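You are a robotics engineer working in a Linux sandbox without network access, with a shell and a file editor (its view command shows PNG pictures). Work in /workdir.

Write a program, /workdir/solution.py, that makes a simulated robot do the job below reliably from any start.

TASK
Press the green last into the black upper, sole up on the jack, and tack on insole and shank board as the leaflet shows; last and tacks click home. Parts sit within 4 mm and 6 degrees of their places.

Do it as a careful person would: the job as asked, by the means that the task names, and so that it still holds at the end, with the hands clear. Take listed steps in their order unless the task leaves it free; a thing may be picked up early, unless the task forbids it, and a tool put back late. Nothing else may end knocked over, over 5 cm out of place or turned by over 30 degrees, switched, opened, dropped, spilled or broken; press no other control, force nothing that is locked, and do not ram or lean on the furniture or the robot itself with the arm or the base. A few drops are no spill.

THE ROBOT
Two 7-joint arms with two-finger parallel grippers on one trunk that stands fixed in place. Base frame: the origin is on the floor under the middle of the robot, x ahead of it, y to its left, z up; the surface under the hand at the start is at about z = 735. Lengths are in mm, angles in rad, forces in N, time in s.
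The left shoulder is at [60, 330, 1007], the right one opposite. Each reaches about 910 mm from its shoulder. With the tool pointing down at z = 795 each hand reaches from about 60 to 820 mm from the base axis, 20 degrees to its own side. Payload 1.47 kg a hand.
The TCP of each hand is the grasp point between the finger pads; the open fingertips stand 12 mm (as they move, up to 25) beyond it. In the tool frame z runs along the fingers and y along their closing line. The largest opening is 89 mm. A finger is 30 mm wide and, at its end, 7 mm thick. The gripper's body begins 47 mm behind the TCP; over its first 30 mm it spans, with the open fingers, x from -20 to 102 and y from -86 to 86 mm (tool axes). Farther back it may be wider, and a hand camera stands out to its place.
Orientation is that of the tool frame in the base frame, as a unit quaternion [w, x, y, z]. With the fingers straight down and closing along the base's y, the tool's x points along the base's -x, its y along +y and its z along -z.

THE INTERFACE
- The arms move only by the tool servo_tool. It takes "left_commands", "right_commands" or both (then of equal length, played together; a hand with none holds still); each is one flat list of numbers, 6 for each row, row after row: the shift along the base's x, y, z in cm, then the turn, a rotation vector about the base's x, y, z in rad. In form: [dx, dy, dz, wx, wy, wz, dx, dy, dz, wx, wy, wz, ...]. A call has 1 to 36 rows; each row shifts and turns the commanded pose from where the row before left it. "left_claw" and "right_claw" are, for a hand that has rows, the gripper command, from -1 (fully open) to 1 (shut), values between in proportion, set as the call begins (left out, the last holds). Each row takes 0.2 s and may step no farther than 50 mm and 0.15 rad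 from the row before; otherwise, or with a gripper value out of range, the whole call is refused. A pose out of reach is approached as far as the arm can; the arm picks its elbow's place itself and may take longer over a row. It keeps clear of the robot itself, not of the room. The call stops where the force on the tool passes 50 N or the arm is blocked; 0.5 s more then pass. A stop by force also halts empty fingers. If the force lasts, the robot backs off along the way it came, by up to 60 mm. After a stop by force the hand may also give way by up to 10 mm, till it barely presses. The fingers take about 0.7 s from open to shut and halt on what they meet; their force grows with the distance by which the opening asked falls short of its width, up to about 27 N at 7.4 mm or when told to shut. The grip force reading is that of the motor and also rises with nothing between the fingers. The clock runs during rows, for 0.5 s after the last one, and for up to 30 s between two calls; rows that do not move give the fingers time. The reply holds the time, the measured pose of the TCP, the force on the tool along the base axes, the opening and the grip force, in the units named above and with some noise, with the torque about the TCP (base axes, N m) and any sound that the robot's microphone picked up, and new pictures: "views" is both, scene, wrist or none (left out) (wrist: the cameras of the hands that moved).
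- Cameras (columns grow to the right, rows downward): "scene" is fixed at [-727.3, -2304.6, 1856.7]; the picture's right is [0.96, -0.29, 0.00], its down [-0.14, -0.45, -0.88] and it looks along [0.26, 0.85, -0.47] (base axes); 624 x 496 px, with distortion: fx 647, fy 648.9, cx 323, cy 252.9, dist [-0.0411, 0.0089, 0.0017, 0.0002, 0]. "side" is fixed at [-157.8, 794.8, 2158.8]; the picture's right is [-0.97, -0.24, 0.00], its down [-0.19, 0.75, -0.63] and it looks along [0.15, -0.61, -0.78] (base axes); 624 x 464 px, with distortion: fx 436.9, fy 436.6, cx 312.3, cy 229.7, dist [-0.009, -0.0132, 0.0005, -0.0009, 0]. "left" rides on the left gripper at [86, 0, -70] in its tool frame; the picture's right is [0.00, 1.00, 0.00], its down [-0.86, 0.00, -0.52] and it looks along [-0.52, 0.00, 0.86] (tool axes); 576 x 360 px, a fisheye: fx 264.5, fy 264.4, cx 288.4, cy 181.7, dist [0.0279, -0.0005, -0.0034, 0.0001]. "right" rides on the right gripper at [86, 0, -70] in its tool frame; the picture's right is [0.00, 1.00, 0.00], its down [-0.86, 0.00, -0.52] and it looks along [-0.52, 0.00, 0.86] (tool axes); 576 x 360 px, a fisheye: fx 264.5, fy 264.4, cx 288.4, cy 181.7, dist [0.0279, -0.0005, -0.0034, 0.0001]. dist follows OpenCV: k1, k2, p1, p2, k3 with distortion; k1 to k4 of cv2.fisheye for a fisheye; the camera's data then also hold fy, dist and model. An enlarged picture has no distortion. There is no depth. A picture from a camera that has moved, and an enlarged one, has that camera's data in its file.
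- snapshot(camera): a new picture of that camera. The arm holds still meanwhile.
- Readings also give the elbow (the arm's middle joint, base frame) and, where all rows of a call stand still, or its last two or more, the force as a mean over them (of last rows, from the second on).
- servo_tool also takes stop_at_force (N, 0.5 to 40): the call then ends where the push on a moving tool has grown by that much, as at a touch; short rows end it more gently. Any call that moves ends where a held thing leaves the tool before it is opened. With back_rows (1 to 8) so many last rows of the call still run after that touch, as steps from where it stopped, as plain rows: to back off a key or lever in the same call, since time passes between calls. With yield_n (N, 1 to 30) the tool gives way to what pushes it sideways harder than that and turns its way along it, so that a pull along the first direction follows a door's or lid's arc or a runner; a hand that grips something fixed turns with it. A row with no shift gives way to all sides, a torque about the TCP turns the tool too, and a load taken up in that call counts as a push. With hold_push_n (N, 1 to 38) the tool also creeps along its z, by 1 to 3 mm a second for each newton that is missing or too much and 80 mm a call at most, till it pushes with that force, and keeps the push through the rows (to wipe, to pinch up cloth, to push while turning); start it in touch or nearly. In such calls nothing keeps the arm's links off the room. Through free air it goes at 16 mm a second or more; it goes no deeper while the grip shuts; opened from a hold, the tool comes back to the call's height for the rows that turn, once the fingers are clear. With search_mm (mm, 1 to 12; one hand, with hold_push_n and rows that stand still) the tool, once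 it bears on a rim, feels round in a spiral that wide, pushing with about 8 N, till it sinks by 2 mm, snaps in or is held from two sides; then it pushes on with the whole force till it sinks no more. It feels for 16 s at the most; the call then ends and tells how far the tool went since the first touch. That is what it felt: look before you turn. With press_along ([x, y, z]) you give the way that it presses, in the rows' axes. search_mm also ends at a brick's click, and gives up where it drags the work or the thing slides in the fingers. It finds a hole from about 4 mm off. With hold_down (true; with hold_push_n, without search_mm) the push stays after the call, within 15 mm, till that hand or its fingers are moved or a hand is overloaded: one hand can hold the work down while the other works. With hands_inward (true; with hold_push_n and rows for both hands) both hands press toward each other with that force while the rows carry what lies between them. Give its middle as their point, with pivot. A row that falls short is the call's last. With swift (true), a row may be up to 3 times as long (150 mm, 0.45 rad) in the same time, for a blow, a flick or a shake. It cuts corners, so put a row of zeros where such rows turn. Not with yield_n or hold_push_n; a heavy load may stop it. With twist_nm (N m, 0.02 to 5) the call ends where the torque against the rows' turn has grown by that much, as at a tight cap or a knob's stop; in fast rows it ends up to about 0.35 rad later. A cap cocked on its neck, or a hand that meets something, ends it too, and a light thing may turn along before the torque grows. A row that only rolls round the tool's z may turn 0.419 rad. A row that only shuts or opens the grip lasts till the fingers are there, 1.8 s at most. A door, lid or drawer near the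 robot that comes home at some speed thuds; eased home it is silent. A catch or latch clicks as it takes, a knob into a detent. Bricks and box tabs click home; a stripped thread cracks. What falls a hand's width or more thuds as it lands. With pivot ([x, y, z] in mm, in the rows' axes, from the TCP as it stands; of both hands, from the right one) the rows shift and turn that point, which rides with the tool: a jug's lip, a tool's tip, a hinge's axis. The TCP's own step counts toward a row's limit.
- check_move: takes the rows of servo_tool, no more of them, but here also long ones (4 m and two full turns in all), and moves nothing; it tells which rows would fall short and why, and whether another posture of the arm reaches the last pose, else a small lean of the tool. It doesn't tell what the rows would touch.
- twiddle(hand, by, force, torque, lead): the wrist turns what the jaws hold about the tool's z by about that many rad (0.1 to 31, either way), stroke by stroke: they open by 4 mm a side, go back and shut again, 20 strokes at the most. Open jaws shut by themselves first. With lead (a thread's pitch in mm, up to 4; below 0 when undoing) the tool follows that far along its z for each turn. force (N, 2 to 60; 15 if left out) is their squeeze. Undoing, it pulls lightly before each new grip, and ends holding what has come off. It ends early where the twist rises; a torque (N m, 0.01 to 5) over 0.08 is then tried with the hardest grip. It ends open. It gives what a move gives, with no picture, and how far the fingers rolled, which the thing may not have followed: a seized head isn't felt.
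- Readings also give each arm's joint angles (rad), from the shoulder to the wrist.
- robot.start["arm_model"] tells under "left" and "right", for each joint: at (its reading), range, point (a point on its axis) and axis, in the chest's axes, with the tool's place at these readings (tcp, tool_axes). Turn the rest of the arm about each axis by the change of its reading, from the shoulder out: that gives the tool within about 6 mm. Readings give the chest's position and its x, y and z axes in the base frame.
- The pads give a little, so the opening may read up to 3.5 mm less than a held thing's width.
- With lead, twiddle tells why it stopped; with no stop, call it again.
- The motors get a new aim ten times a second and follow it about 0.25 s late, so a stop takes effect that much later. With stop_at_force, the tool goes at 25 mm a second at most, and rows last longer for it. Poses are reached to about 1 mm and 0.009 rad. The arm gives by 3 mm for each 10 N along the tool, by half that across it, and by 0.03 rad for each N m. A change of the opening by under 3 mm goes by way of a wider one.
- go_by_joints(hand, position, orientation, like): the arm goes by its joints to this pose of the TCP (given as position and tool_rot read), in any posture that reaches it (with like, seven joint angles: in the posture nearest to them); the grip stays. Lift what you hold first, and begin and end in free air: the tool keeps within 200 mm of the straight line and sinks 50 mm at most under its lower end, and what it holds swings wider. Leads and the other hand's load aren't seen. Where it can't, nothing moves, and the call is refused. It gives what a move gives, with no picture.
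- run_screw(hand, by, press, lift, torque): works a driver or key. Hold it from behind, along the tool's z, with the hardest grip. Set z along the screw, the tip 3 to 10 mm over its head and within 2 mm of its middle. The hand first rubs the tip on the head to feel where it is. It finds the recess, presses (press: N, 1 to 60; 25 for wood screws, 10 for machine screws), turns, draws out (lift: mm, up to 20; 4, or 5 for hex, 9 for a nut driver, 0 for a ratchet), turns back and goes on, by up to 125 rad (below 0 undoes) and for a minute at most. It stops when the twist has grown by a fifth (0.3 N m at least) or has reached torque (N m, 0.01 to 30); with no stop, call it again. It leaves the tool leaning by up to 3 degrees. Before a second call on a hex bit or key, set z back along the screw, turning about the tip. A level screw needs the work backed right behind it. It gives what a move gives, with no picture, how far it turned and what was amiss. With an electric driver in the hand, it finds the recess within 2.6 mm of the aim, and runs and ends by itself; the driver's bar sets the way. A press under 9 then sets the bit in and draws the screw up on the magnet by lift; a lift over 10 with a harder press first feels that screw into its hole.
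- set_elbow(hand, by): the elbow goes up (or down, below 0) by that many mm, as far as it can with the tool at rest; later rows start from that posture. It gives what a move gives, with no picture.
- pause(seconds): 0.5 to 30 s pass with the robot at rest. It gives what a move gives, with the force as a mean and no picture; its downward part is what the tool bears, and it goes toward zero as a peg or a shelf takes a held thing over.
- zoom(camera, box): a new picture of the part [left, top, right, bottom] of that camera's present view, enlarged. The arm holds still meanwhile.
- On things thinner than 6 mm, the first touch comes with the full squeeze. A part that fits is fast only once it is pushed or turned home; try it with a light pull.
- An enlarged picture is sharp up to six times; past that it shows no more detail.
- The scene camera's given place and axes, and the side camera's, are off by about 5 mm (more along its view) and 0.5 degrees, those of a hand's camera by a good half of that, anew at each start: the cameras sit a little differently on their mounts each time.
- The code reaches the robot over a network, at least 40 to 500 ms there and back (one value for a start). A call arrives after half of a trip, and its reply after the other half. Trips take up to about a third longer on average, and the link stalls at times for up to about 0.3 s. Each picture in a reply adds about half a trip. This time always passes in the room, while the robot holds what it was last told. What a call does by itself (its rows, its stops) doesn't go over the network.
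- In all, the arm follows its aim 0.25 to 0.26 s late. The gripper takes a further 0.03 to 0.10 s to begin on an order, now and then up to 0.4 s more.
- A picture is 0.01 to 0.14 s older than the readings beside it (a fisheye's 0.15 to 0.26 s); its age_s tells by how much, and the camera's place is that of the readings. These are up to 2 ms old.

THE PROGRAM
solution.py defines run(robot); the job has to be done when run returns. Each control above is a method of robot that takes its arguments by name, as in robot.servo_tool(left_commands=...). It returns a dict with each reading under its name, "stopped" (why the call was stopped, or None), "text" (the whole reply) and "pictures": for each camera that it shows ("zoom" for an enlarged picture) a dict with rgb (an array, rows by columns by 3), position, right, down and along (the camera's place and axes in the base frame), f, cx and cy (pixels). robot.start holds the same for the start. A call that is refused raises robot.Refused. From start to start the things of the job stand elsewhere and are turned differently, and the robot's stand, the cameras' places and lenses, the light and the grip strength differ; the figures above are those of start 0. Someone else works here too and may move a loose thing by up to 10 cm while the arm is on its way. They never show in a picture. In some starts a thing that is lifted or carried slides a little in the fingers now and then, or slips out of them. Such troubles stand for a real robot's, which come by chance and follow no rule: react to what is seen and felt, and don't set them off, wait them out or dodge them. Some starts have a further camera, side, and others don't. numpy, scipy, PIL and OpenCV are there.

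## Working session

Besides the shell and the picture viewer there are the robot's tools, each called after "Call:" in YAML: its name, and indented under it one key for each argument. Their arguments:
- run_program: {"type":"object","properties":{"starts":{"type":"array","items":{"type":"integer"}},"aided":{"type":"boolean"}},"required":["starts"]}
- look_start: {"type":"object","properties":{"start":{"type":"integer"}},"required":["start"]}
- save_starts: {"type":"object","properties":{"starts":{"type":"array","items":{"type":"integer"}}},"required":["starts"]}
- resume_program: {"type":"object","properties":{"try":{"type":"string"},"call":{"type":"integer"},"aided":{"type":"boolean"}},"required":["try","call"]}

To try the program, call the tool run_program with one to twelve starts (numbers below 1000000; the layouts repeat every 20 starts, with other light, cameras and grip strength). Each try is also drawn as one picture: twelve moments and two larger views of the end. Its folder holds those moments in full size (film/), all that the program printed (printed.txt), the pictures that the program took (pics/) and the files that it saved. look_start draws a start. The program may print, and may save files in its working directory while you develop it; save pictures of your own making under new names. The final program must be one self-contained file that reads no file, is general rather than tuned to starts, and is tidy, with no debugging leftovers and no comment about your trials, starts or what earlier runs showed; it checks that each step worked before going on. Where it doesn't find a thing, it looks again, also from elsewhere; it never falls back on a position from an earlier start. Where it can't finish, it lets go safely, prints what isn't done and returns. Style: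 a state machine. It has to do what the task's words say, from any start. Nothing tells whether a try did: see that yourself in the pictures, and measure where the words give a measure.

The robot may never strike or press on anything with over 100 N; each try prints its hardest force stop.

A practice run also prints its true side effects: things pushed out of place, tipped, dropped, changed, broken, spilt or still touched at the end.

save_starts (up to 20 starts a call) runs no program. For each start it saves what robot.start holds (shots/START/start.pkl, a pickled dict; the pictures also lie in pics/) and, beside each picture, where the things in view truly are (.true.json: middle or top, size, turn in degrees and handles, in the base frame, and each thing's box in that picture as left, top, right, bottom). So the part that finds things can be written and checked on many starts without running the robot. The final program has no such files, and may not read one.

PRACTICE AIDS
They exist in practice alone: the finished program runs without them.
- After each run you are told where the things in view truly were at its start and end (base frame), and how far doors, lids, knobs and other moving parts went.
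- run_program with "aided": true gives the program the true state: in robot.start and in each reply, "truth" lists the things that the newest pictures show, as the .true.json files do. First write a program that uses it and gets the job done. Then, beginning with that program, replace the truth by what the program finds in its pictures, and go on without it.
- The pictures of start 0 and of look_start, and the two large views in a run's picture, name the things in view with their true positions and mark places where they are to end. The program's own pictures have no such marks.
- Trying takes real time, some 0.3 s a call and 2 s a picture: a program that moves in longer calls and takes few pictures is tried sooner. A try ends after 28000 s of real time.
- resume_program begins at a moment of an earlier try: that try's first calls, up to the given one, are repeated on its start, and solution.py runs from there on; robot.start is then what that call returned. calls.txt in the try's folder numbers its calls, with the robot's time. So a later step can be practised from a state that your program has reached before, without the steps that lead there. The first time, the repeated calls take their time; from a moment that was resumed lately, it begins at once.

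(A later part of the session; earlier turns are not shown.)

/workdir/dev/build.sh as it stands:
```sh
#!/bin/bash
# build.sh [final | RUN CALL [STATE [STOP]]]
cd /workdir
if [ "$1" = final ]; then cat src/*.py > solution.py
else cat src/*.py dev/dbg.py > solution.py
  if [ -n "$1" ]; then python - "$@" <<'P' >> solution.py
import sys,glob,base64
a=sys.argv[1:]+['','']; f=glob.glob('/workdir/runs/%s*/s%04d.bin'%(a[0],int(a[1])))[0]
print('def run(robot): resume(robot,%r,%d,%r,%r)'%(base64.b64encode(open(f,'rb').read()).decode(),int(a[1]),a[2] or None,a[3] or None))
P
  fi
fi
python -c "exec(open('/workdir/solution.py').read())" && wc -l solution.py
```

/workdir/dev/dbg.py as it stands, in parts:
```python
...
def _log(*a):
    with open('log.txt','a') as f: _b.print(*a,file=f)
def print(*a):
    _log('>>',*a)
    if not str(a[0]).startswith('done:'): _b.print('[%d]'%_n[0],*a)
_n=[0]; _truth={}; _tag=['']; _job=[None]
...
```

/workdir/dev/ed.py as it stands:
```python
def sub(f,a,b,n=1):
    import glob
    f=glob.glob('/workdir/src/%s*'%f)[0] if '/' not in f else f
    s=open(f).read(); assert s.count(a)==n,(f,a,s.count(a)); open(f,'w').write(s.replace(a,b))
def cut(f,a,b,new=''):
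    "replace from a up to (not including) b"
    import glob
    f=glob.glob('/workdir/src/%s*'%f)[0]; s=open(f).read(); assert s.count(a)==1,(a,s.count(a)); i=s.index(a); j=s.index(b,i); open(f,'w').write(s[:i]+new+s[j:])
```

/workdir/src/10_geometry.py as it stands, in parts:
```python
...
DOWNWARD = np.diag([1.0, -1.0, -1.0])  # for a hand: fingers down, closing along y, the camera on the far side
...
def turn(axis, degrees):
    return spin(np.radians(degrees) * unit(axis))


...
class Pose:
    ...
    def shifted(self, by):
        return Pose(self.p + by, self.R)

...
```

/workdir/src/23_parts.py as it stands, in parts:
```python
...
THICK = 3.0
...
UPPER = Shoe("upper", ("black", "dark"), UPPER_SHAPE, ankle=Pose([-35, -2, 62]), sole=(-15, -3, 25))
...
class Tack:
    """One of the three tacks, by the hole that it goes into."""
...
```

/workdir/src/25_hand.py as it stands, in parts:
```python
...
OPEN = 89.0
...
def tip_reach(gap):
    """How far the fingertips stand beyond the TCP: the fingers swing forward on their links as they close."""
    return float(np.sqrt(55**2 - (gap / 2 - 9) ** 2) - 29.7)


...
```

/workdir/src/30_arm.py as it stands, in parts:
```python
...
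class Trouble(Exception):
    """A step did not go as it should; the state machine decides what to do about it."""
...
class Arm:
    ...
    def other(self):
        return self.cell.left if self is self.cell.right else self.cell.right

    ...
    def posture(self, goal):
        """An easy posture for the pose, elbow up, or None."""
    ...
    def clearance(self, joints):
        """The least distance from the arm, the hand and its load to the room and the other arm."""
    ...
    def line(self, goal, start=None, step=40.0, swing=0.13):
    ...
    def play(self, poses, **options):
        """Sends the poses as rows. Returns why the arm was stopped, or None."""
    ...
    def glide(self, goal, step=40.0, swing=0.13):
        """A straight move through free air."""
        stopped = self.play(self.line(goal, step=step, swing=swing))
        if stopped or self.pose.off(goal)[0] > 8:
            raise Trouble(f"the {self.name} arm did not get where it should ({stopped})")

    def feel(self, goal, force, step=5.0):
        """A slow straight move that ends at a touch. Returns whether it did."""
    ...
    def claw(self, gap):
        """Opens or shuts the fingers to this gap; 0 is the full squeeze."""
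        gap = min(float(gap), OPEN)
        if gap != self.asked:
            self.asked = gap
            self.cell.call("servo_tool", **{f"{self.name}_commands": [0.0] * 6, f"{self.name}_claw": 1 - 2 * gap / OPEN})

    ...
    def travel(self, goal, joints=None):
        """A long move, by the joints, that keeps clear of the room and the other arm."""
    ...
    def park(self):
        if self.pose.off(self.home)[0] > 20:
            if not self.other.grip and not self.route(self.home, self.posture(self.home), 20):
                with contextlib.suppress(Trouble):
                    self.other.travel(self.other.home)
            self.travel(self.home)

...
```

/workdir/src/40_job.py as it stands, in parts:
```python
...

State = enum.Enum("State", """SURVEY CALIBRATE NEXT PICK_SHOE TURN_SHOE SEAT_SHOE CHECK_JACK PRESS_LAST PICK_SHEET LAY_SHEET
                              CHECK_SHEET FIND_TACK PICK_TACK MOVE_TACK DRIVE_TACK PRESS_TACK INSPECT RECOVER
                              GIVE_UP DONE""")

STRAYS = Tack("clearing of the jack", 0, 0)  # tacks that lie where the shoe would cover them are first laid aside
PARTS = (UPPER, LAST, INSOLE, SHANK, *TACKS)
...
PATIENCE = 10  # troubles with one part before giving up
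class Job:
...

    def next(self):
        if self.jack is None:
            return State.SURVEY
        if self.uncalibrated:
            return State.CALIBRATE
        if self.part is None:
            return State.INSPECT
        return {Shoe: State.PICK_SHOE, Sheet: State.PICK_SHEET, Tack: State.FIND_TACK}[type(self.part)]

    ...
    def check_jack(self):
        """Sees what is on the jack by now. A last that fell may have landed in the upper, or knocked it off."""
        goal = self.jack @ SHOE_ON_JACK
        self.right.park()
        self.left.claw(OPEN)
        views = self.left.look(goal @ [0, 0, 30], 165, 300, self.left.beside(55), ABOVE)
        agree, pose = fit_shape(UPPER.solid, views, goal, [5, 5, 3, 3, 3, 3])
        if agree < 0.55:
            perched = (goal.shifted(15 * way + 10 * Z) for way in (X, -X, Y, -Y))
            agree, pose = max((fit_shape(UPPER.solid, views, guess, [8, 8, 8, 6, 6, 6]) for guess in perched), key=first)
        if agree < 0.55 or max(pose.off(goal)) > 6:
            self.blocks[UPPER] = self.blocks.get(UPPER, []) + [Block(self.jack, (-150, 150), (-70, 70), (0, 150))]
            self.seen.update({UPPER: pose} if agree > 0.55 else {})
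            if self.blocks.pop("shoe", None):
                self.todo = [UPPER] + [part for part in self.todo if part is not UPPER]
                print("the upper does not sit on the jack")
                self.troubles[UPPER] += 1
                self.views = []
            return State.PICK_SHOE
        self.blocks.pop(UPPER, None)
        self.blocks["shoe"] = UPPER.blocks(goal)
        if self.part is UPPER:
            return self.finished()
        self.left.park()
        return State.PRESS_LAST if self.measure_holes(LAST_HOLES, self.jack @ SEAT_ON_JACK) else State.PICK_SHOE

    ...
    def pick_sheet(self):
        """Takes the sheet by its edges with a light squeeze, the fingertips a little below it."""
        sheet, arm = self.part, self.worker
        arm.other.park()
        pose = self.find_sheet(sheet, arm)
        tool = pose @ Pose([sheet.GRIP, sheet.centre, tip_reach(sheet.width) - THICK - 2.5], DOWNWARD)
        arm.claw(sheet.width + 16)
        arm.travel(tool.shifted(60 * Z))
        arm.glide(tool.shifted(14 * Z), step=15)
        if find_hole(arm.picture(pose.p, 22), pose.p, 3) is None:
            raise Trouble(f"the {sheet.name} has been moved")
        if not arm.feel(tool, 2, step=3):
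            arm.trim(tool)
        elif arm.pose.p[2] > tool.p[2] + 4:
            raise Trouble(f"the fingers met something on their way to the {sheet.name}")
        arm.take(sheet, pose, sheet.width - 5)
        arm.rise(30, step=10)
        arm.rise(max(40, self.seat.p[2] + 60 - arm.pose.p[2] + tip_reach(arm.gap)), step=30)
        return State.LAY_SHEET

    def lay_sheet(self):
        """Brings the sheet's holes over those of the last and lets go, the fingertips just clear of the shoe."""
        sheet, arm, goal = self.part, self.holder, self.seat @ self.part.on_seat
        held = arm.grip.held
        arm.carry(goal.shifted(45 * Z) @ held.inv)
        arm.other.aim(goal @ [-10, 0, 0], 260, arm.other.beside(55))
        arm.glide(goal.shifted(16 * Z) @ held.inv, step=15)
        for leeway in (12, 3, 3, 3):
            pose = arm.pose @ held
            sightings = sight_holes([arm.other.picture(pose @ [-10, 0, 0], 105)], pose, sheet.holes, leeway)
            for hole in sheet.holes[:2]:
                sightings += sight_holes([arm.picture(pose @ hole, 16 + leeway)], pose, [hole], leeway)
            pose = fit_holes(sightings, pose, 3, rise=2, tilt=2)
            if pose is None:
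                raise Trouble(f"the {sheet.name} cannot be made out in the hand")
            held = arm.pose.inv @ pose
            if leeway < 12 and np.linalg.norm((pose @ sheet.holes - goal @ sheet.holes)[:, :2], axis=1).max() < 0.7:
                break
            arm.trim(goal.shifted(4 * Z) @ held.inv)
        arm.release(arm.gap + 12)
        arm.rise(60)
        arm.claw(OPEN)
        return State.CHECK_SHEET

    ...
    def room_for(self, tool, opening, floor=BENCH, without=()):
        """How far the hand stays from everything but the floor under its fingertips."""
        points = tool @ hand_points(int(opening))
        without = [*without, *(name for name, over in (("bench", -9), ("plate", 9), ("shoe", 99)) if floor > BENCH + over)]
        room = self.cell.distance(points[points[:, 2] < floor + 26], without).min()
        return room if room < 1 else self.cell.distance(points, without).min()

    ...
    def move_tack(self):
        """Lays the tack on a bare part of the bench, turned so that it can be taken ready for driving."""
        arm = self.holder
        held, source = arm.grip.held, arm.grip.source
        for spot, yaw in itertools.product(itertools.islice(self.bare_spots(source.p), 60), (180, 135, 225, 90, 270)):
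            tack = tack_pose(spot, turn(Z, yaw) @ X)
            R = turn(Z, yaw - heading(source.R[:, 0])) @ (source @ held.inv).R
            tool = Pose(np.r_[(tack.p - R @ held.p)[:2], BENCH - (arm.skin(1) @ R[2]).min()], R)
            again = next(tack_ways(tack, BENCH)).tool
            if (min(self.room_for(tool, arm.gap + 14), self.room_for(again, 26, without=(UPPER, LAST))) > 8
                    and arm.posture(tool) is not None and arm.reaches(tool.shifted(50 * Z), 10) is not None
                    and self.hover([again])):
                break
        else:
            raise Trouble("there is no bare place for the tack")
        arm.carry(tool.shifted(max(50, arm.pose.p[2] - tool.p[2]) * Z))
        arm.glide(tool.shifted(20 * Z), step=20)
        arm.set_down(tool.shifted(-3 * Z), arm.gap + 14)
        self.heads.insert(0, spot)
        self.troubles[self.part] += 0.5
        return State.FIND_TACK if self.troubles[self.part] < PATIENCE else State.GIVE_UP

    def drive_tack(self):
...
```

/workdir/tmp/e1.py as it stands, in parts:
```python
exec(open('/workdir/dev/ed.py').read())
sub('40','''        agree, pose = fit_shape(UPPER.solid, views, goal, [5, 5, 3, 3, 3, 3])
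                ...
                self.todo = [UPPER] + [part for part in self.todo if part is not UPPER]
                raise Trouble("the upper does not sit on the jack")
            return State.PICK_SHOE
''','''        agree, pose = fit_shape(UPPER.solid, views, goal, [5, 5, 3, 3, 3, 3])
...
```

```bash
cd /workdir && cat > tmp/e2.py <<'E'
exec(open('/workdir/dev/ed.py').read())
sub('40','''                print("the upper does not sit on the jack")
                self.troubles[UPPER] += 1
                self.views = []
''','''                raise Trouble("the upper does not sit on the jack")
''')
sub('40','''        arm.claw(sheet.width + 16)
        arm.travel(tool.shifted(60 * Z))
        arm.glide(tool.shifted(14 * Z), step=15)
        if find_hole''','''        if self.room_for(tool, sheet.width + 16, pose.p[2] - THICK) < 1:
            self.seen[sheet] = pose
            return State.DRAG_SHEET
        arm.claw(sheet.width + 16)
        arm.travel(tool.shifted(60 * Z))
        if arm.feel(tool.shifted(14 * Z), 5, step=15):
            raise Trouble(f"the hand met something on its way to the {sheet.name}")
        if find_hole''')
sub('40','''    def lay_sheet(self):
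''','''    def drag_sheet(self):
        """Draws a sheet that lies too close to the jack away from it, under the shut and leaning fingers."""
        sheet, pose = self.part, self.seen[self.part]
        middle = pose @ sheet.points.mean(0)
        aside = (self.jack.inv @ middle)[1]
        arm = self.left if aside > 0 else self.right
        for lean in (20, 30, 40):
            tool = Pose(middle + 4 * Z, turn(X, -lean * arm.side) @ DOWNWARD) @ Pose(-tip_reach(0) * Z)
            if self.room_for(tool, 0, middle[2]) > 3:
                break
        else:
            raise Trouble(f"the fingers cannot get at the {sheet.name}")
        shift = arm.side * max(135 - abs(aside), 25) * Y
        arm.other.park()
        arm.claw(0)
        arm.travel(tool @ Pose(-80 * Z))
        if not arm.feel(tool, 2, step=5):
            arm.feel(tool.shifted(-8 * Z), 2, step=3)
        arm.play(arm.line(arm.pose.shifted(shift), step=4), hold_push_n=3, press_along=[0, 0, -1])
        arm.glide(arm.pose @ Pose(-80 * Z), step=20)
        arm.claw(OPEN)
        self.seen[sheet] = pose.shifted(shift)
        return self.again(State.PICK_SHEET)

    def lay_sheet(self):
''')
sub('40','''        self.troubles[self.part] += 0.5
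        return State.FIND_TACK if self.troubles[self.part] < PATIENCE else State.GIVE_UP
''','''        return self.again(State.FIND_TACK)
''')
sub('40','''    def next(self):
''','''    def again(self, state):
        """Goes back to an earlier state, but not for ever."""
        self.troubles[self.part] += 0.5
        return state if self.troubles[self.part] < PATIENCE else State.GIVE_UP

    def next(self):
''')
cut('40','State = enum.Enum(','STRAYS = Tack(','''State = enum.Enum("State", """SURVEY CALIBRATE NEXT PICK_SHOE TURN_SHOE SEAT_SHOE CHECK_JACK PRESS_LAST
                              PICK_SHEET DRAG_SHEET LAY_SHEET CHECK_SHEET
                              FIND_TACK PICK_TACK MOVE_TACK DRIVE_TACK PRESS_TACK INSPECT RECOVER GIVE_UP DONE""")

''')
E
python tmp/e2.py; sed -n 90,140p dev/dbg.py
```

```text
            st['arms']=[(a.mount,a.grip,a.asked) for a in self.cell.arms]; st['state']=name; st['heard']=self.cell.clicks; st['readings']=[(a.joints,a.pose,a.gap) for a in self.cell.arms]
            st['mat']=None if self.plan is None else np.packbits(self.plan.mat)
            import zlib; open('s%04d.bin'%_n[0],'wb').write(zlib.compress(_pk.dumps(_enc(st))))
        try: return f(self)
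        except Trouble: raise
        except Exception: _log(_tb.format_exc()[-900:]); raise
        finally:
            if name.startswith(('CHECK','PRESS_LAST','PICK_S','SEAT','TURN')) and self.part: tr(*[_NAMES[p.name] for p in(UPPER,LAST,INSOLE,SHANK) if p.name==_was[0]])
            _was[0]=self.part.name if self.part else ''
    setattr(Job,name.lower(),g)
_was=['']; PATIENCE=3
for _s in State:
    if _s is not State.DONE: _wrap(_s.name)
def resume(robot,blob,n,state=None,stop=None):
    import zlib,base64
    job=Job(robot); st=_dec(_pk.loads(zlib.decompress(base64.b64decode(blob))),job); _n[0]=n
    for k in('todo','uncalibrated','rounds','heads','seen','jack','seat','tack'): setattr(job,k,st[k])
    job.blocks.update(st['blocks']); job.blocks.update(jack_blocks(job.jack)); job.cell.still=False; job.cell.clicks=st.get('heard',0)
    for a,(m,g,k) in zip(job.cell.arms,st['arms']): a.mount,a.grip,a.asked=m,g,k
    P=Plan.__new__(Plan); P.middle=np.array([560,0,BENCH]); P.grain=4.; P.points=level_grid(P.middle,620,4.); P.mat=np.unpackbits(st['mat'])[:311*311].reshape(311,311)>0
    job.plan=P
    if isinstance(job.part,Tack): job.views=[None]
    first_state=getattr(job,(state or st['state']).lower()); job.survey=first_state
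    if stop: setattr(job,stop.lower(),lambda:State.DONE)
    job.run()
_run=Job.run
def _timed(self):
    try: _run(self)
    finally: open('timing.txt','w').write('start %s wall %.0f cpu %.0f %s'%(_tm.strftime('%H:%M:%S',_tm.gmtime(_t0)),_tm.time()-_t0,_tm.process_time(),{k:np.round(v).tolist() for k,v in _wall.items()}))
Job.run=_timed
```

```bash
cd /workdir && cat >> dev/dbg.py <<'E'
_travel=Arm.travel
def _travelled(self,goal,joints=None):
    q=self.posture(goal) if joints is None else joints
    if q is not None and self.clearance(q)<6: _log('   [%d] tight goal %.0f'%(_n[0],self.clearance(q)),_tag[0])
    _travel(self,goal,joints)
Arm.travel=_travelled
E
sed -i 's/PATIENCE=3/PATIENCE=4/' dev/dbg.py; dev/build.sh 030_start1/ 286 RECOVER FIND_TACK 2>&1 | tail -3; ls runs/030_start1/s*.bin | tr '\n' ' '
```

```text
  File "<stdin>", line 2, in <module>
IndexError: list index out of range
2240 solution.py
runs/030_start1/s0026.bin runs/030_start1/s0048.bin runs/030_start1/s0074.bin runs/030_start1/s0089.bin runs/030_start1/s0103.bin runs/030_start1/s0117.bin runs/030_start1/s0124.bin runs/030_start1/s0139.bin runs/030_start1/s0153.bin runs/030_start1/s0164.bin runs/030_start1/s0177.bin runs/030_start1/s0197.bin runs/030_start1/s0201.bin runs/030_start1/s0202.bin runs/030_start1/s0240.bin runs/030_start1/s0256.bin runs/030_start1/s0262.bin runs/030_start1/s0282.bin runs/030_start1/s0286.bin runs/030_start1/s0287.bin runs/030_start1/s0319.bin runs/030_start1/s0321.bin runs/030_start1/s0353.bin 
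```

```bash
cd /workdir && sed -i "s#'/workdir/runs/%s\*/s%04d.bin'#'/workdir/runs/%s/s%04d.bin'#" dev/build.sh && dev/build.sh 030_start1 286 RECOVER FIND_TACK
```

```text
2241 solution.py
```

Call:
resume_program:
  try: "runs/030_start1"
  call: 286
  aided: true

```text
start 1: the program ran to its end; ended at 908 s after 124 calls; force stops 0; side effects: none; picture: runs/031_start1/film.png
truly, at the start (base frame, mm): moulded upper middle [517.0, 186.0, 773.0], turned -1.0 degrees; punched insole middle [533.0, -76.0, 750.0], turned 0.0 degrees; shank board middle [479.0, -166.0, 750.0], turned 0.0 degrees; tack-holed last middle [523.0, 304.0, 777.0], turned 0.0 degrees; insole tack middle [478.0, -221.0, 741.0], turned 97.0 degrees; insole tack middle [536.0, -217.0, 741.0], turned 73.0 degrees; insole tack middle [664.0, -244.0, 741.0], turned 124.0 degrees; steel shank strip middle [460.0, -338.0, 750.0], turned 0.0 degrees; tack block middle [530.0, -250.0, 746.0], turned -90.0 degrees; insole rest middle [534.0, -110.0, 742.0], turned -90.0 degrees; chestnut lift middle [420.0, -425.0, 752.0], turned 0.0 degrees; cork filler middle [585.0, -338.0, 751.0], turned 0.0 degrees
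truly, at the end (base frame, mm): moulded upper middle [559.0, 55.0, 820.0], turned 0.0 degrees; punched insole middle [537.0, -121.0, 750.0], turned 3.0 degrees; shank board middle [490.0, -74.0, 746.0], turned 9.0 degrees; tack-holed last middle [559.0, 55.0, 817.0], turned 0.0 degrees; insole tack middle [481.0, -246.0, 741.0], turned 96.0 degrees; insole tack middle [539.0, -239.0, 741.0], turned 96.0 degrees; insole tack middle [664.0, -244.0, 741.0], turned 124.0 degrees; chestnut lift middle [420.0, -425.0, 752.0], turned 0.0 degrees; steel shank strip middle [460.0, -338.0, 750.0], turned 0.0 degrees; ribbed heel tip middle [498.0, -425.0, 753.0], turned -90.0 degrees; soling parts board middle [535.0, -440.0, 742.0], turned -90.0 degrees; tack block middle [534.0, -266.0, 746.0], turned -84.0 degrees; tan lift middle [574.0, -425.0, 752.0], turned 0.0 degrees; cork filler middle [585.0, -338.0, 751.0], turned 0.0 degrees; left-foot leather outsole middle [535.0, -530.0, 751.0], turned 0.0 degrees; dark lift middle [652.0, -425.0, 752.0], turned 0.0 degrees
[337] PICK_SHEET: the fingers met something on their way to the shank board
[373] PICK_SHEET: the fingers met something on their way to the shank board
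[409] PICK_SHEET: the fingers met something on their way to the shank board
[409] not done: shank board, waist tack, heel tack, toe tack
```

```bash
cd /workdir && cut -c1-200 runs/031_start1/log.txt
```

```text
286 t649 RECOVER shank board
287 t650 PICK_SHEET shank board
   [318] fit_holes n4 [541.5 -20.2 746.4] r[-0.   1.   4.1] miss [0.2 0.2 0.1 0.2]
   truth shank board [492.0, -24.0, 746.0] 4.0 27
318 t712 DRAG_SHEET shank board
   [322] touch [475.6 -32.  774.6]
325 t732 PICK_SHEET shank board
   [331] fit_holes n4 [539.1 -67.2 746.5] r[-0.1  1.2  9. ] miss [0.1 0.2 0.2 0. ]
   [337] touch [487.1 -75.  773.5]
   truth shank board [490.0, -75.0, 746.0] 9.0 26
>> PICK_SHEET: the fingers met something on their way to the shank board
337 t756 RECOVER shank board
339 t760 PICK_SHEET shank board
   [367] fit_holes n4 [539.4 -66.4 745.8] r[-0.1  1.2  9. ] miss [0.1 0.1 0.3 0. ]
   [373] touch [487.8 -74.5 773.2]
   truth shank board [490.0, -75.0, 746.0] 9.0 26
>> PICK_SHEET: the fingers met something on their way to the shank board
373 t831 RECOVER shank board
375 t835 PICK_SHEET shank board
   [403] fit_holes n4 [539.1 -66.6 746.5] r[-0.1  1.1  9. ] miss [0.3 0.1 0.1 0.1]
   [409] touch [486.6 -74.5 773.3]
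   truth shank board [490.0, -74.0, 746.0] 9.0 26
>> PICK_SHEET: the fingers met something on their way to the shank board
409 t905 RECOVER shank board
409 t905 GIVE_UP shank board
>> not done: shank board, waist tack, heel tack, toe tack
```

View /workdir/runs/031_start1/film.png

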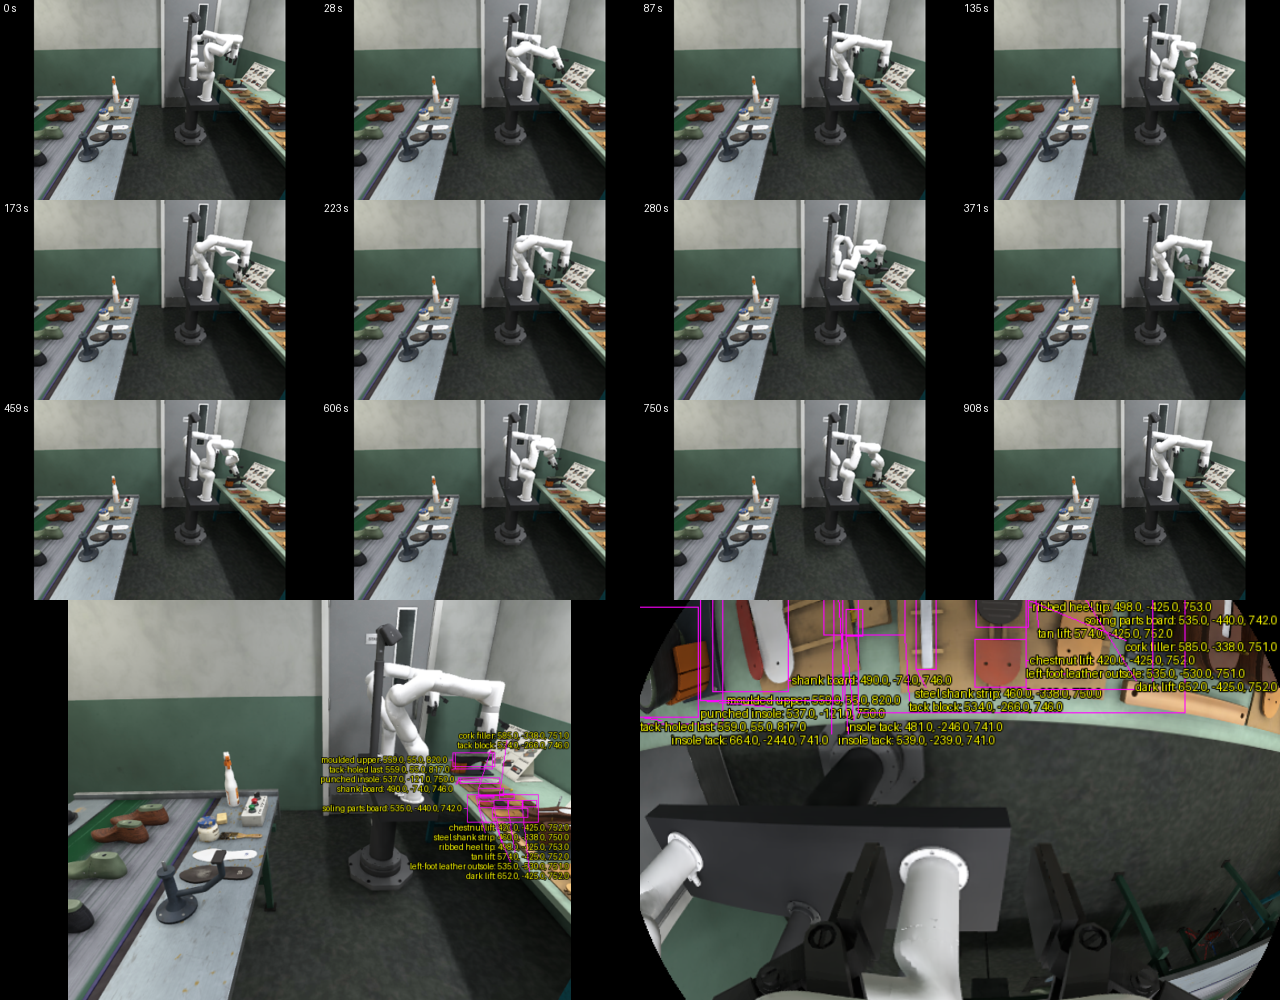

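```bash
cd /workdir && cat > tmp/e3.py <<'E'
exec(open('/workdir/dev/ed.py').read())
cut('40','    def drag_sheet(self):','    def lay_sheet(self):')
sub('40','''            self.seen[sheet] = pose
            return State.DRAG_SHEET
''','''            raise Trouble(f"the fingers cannot get at the {sheet.name}")
''')
cut('40','    def again(self, state):','    def next(self):')
sub('40','''        return self.again(State.FIND_TACK)
''','''        self.troubles[self.part] += 0.5
        return State.FIND_TACK if self.troubles[self.part] < PATIENCE else State.GIVE_UP
''')
sub('40','PICK_SHEET DRAG_SHEET LAY_SHEET','PICK_SHEET LAY_SHEET')
E
python tmp/e3.py; dev/build.sh
```

```text
2211 solution.py
```

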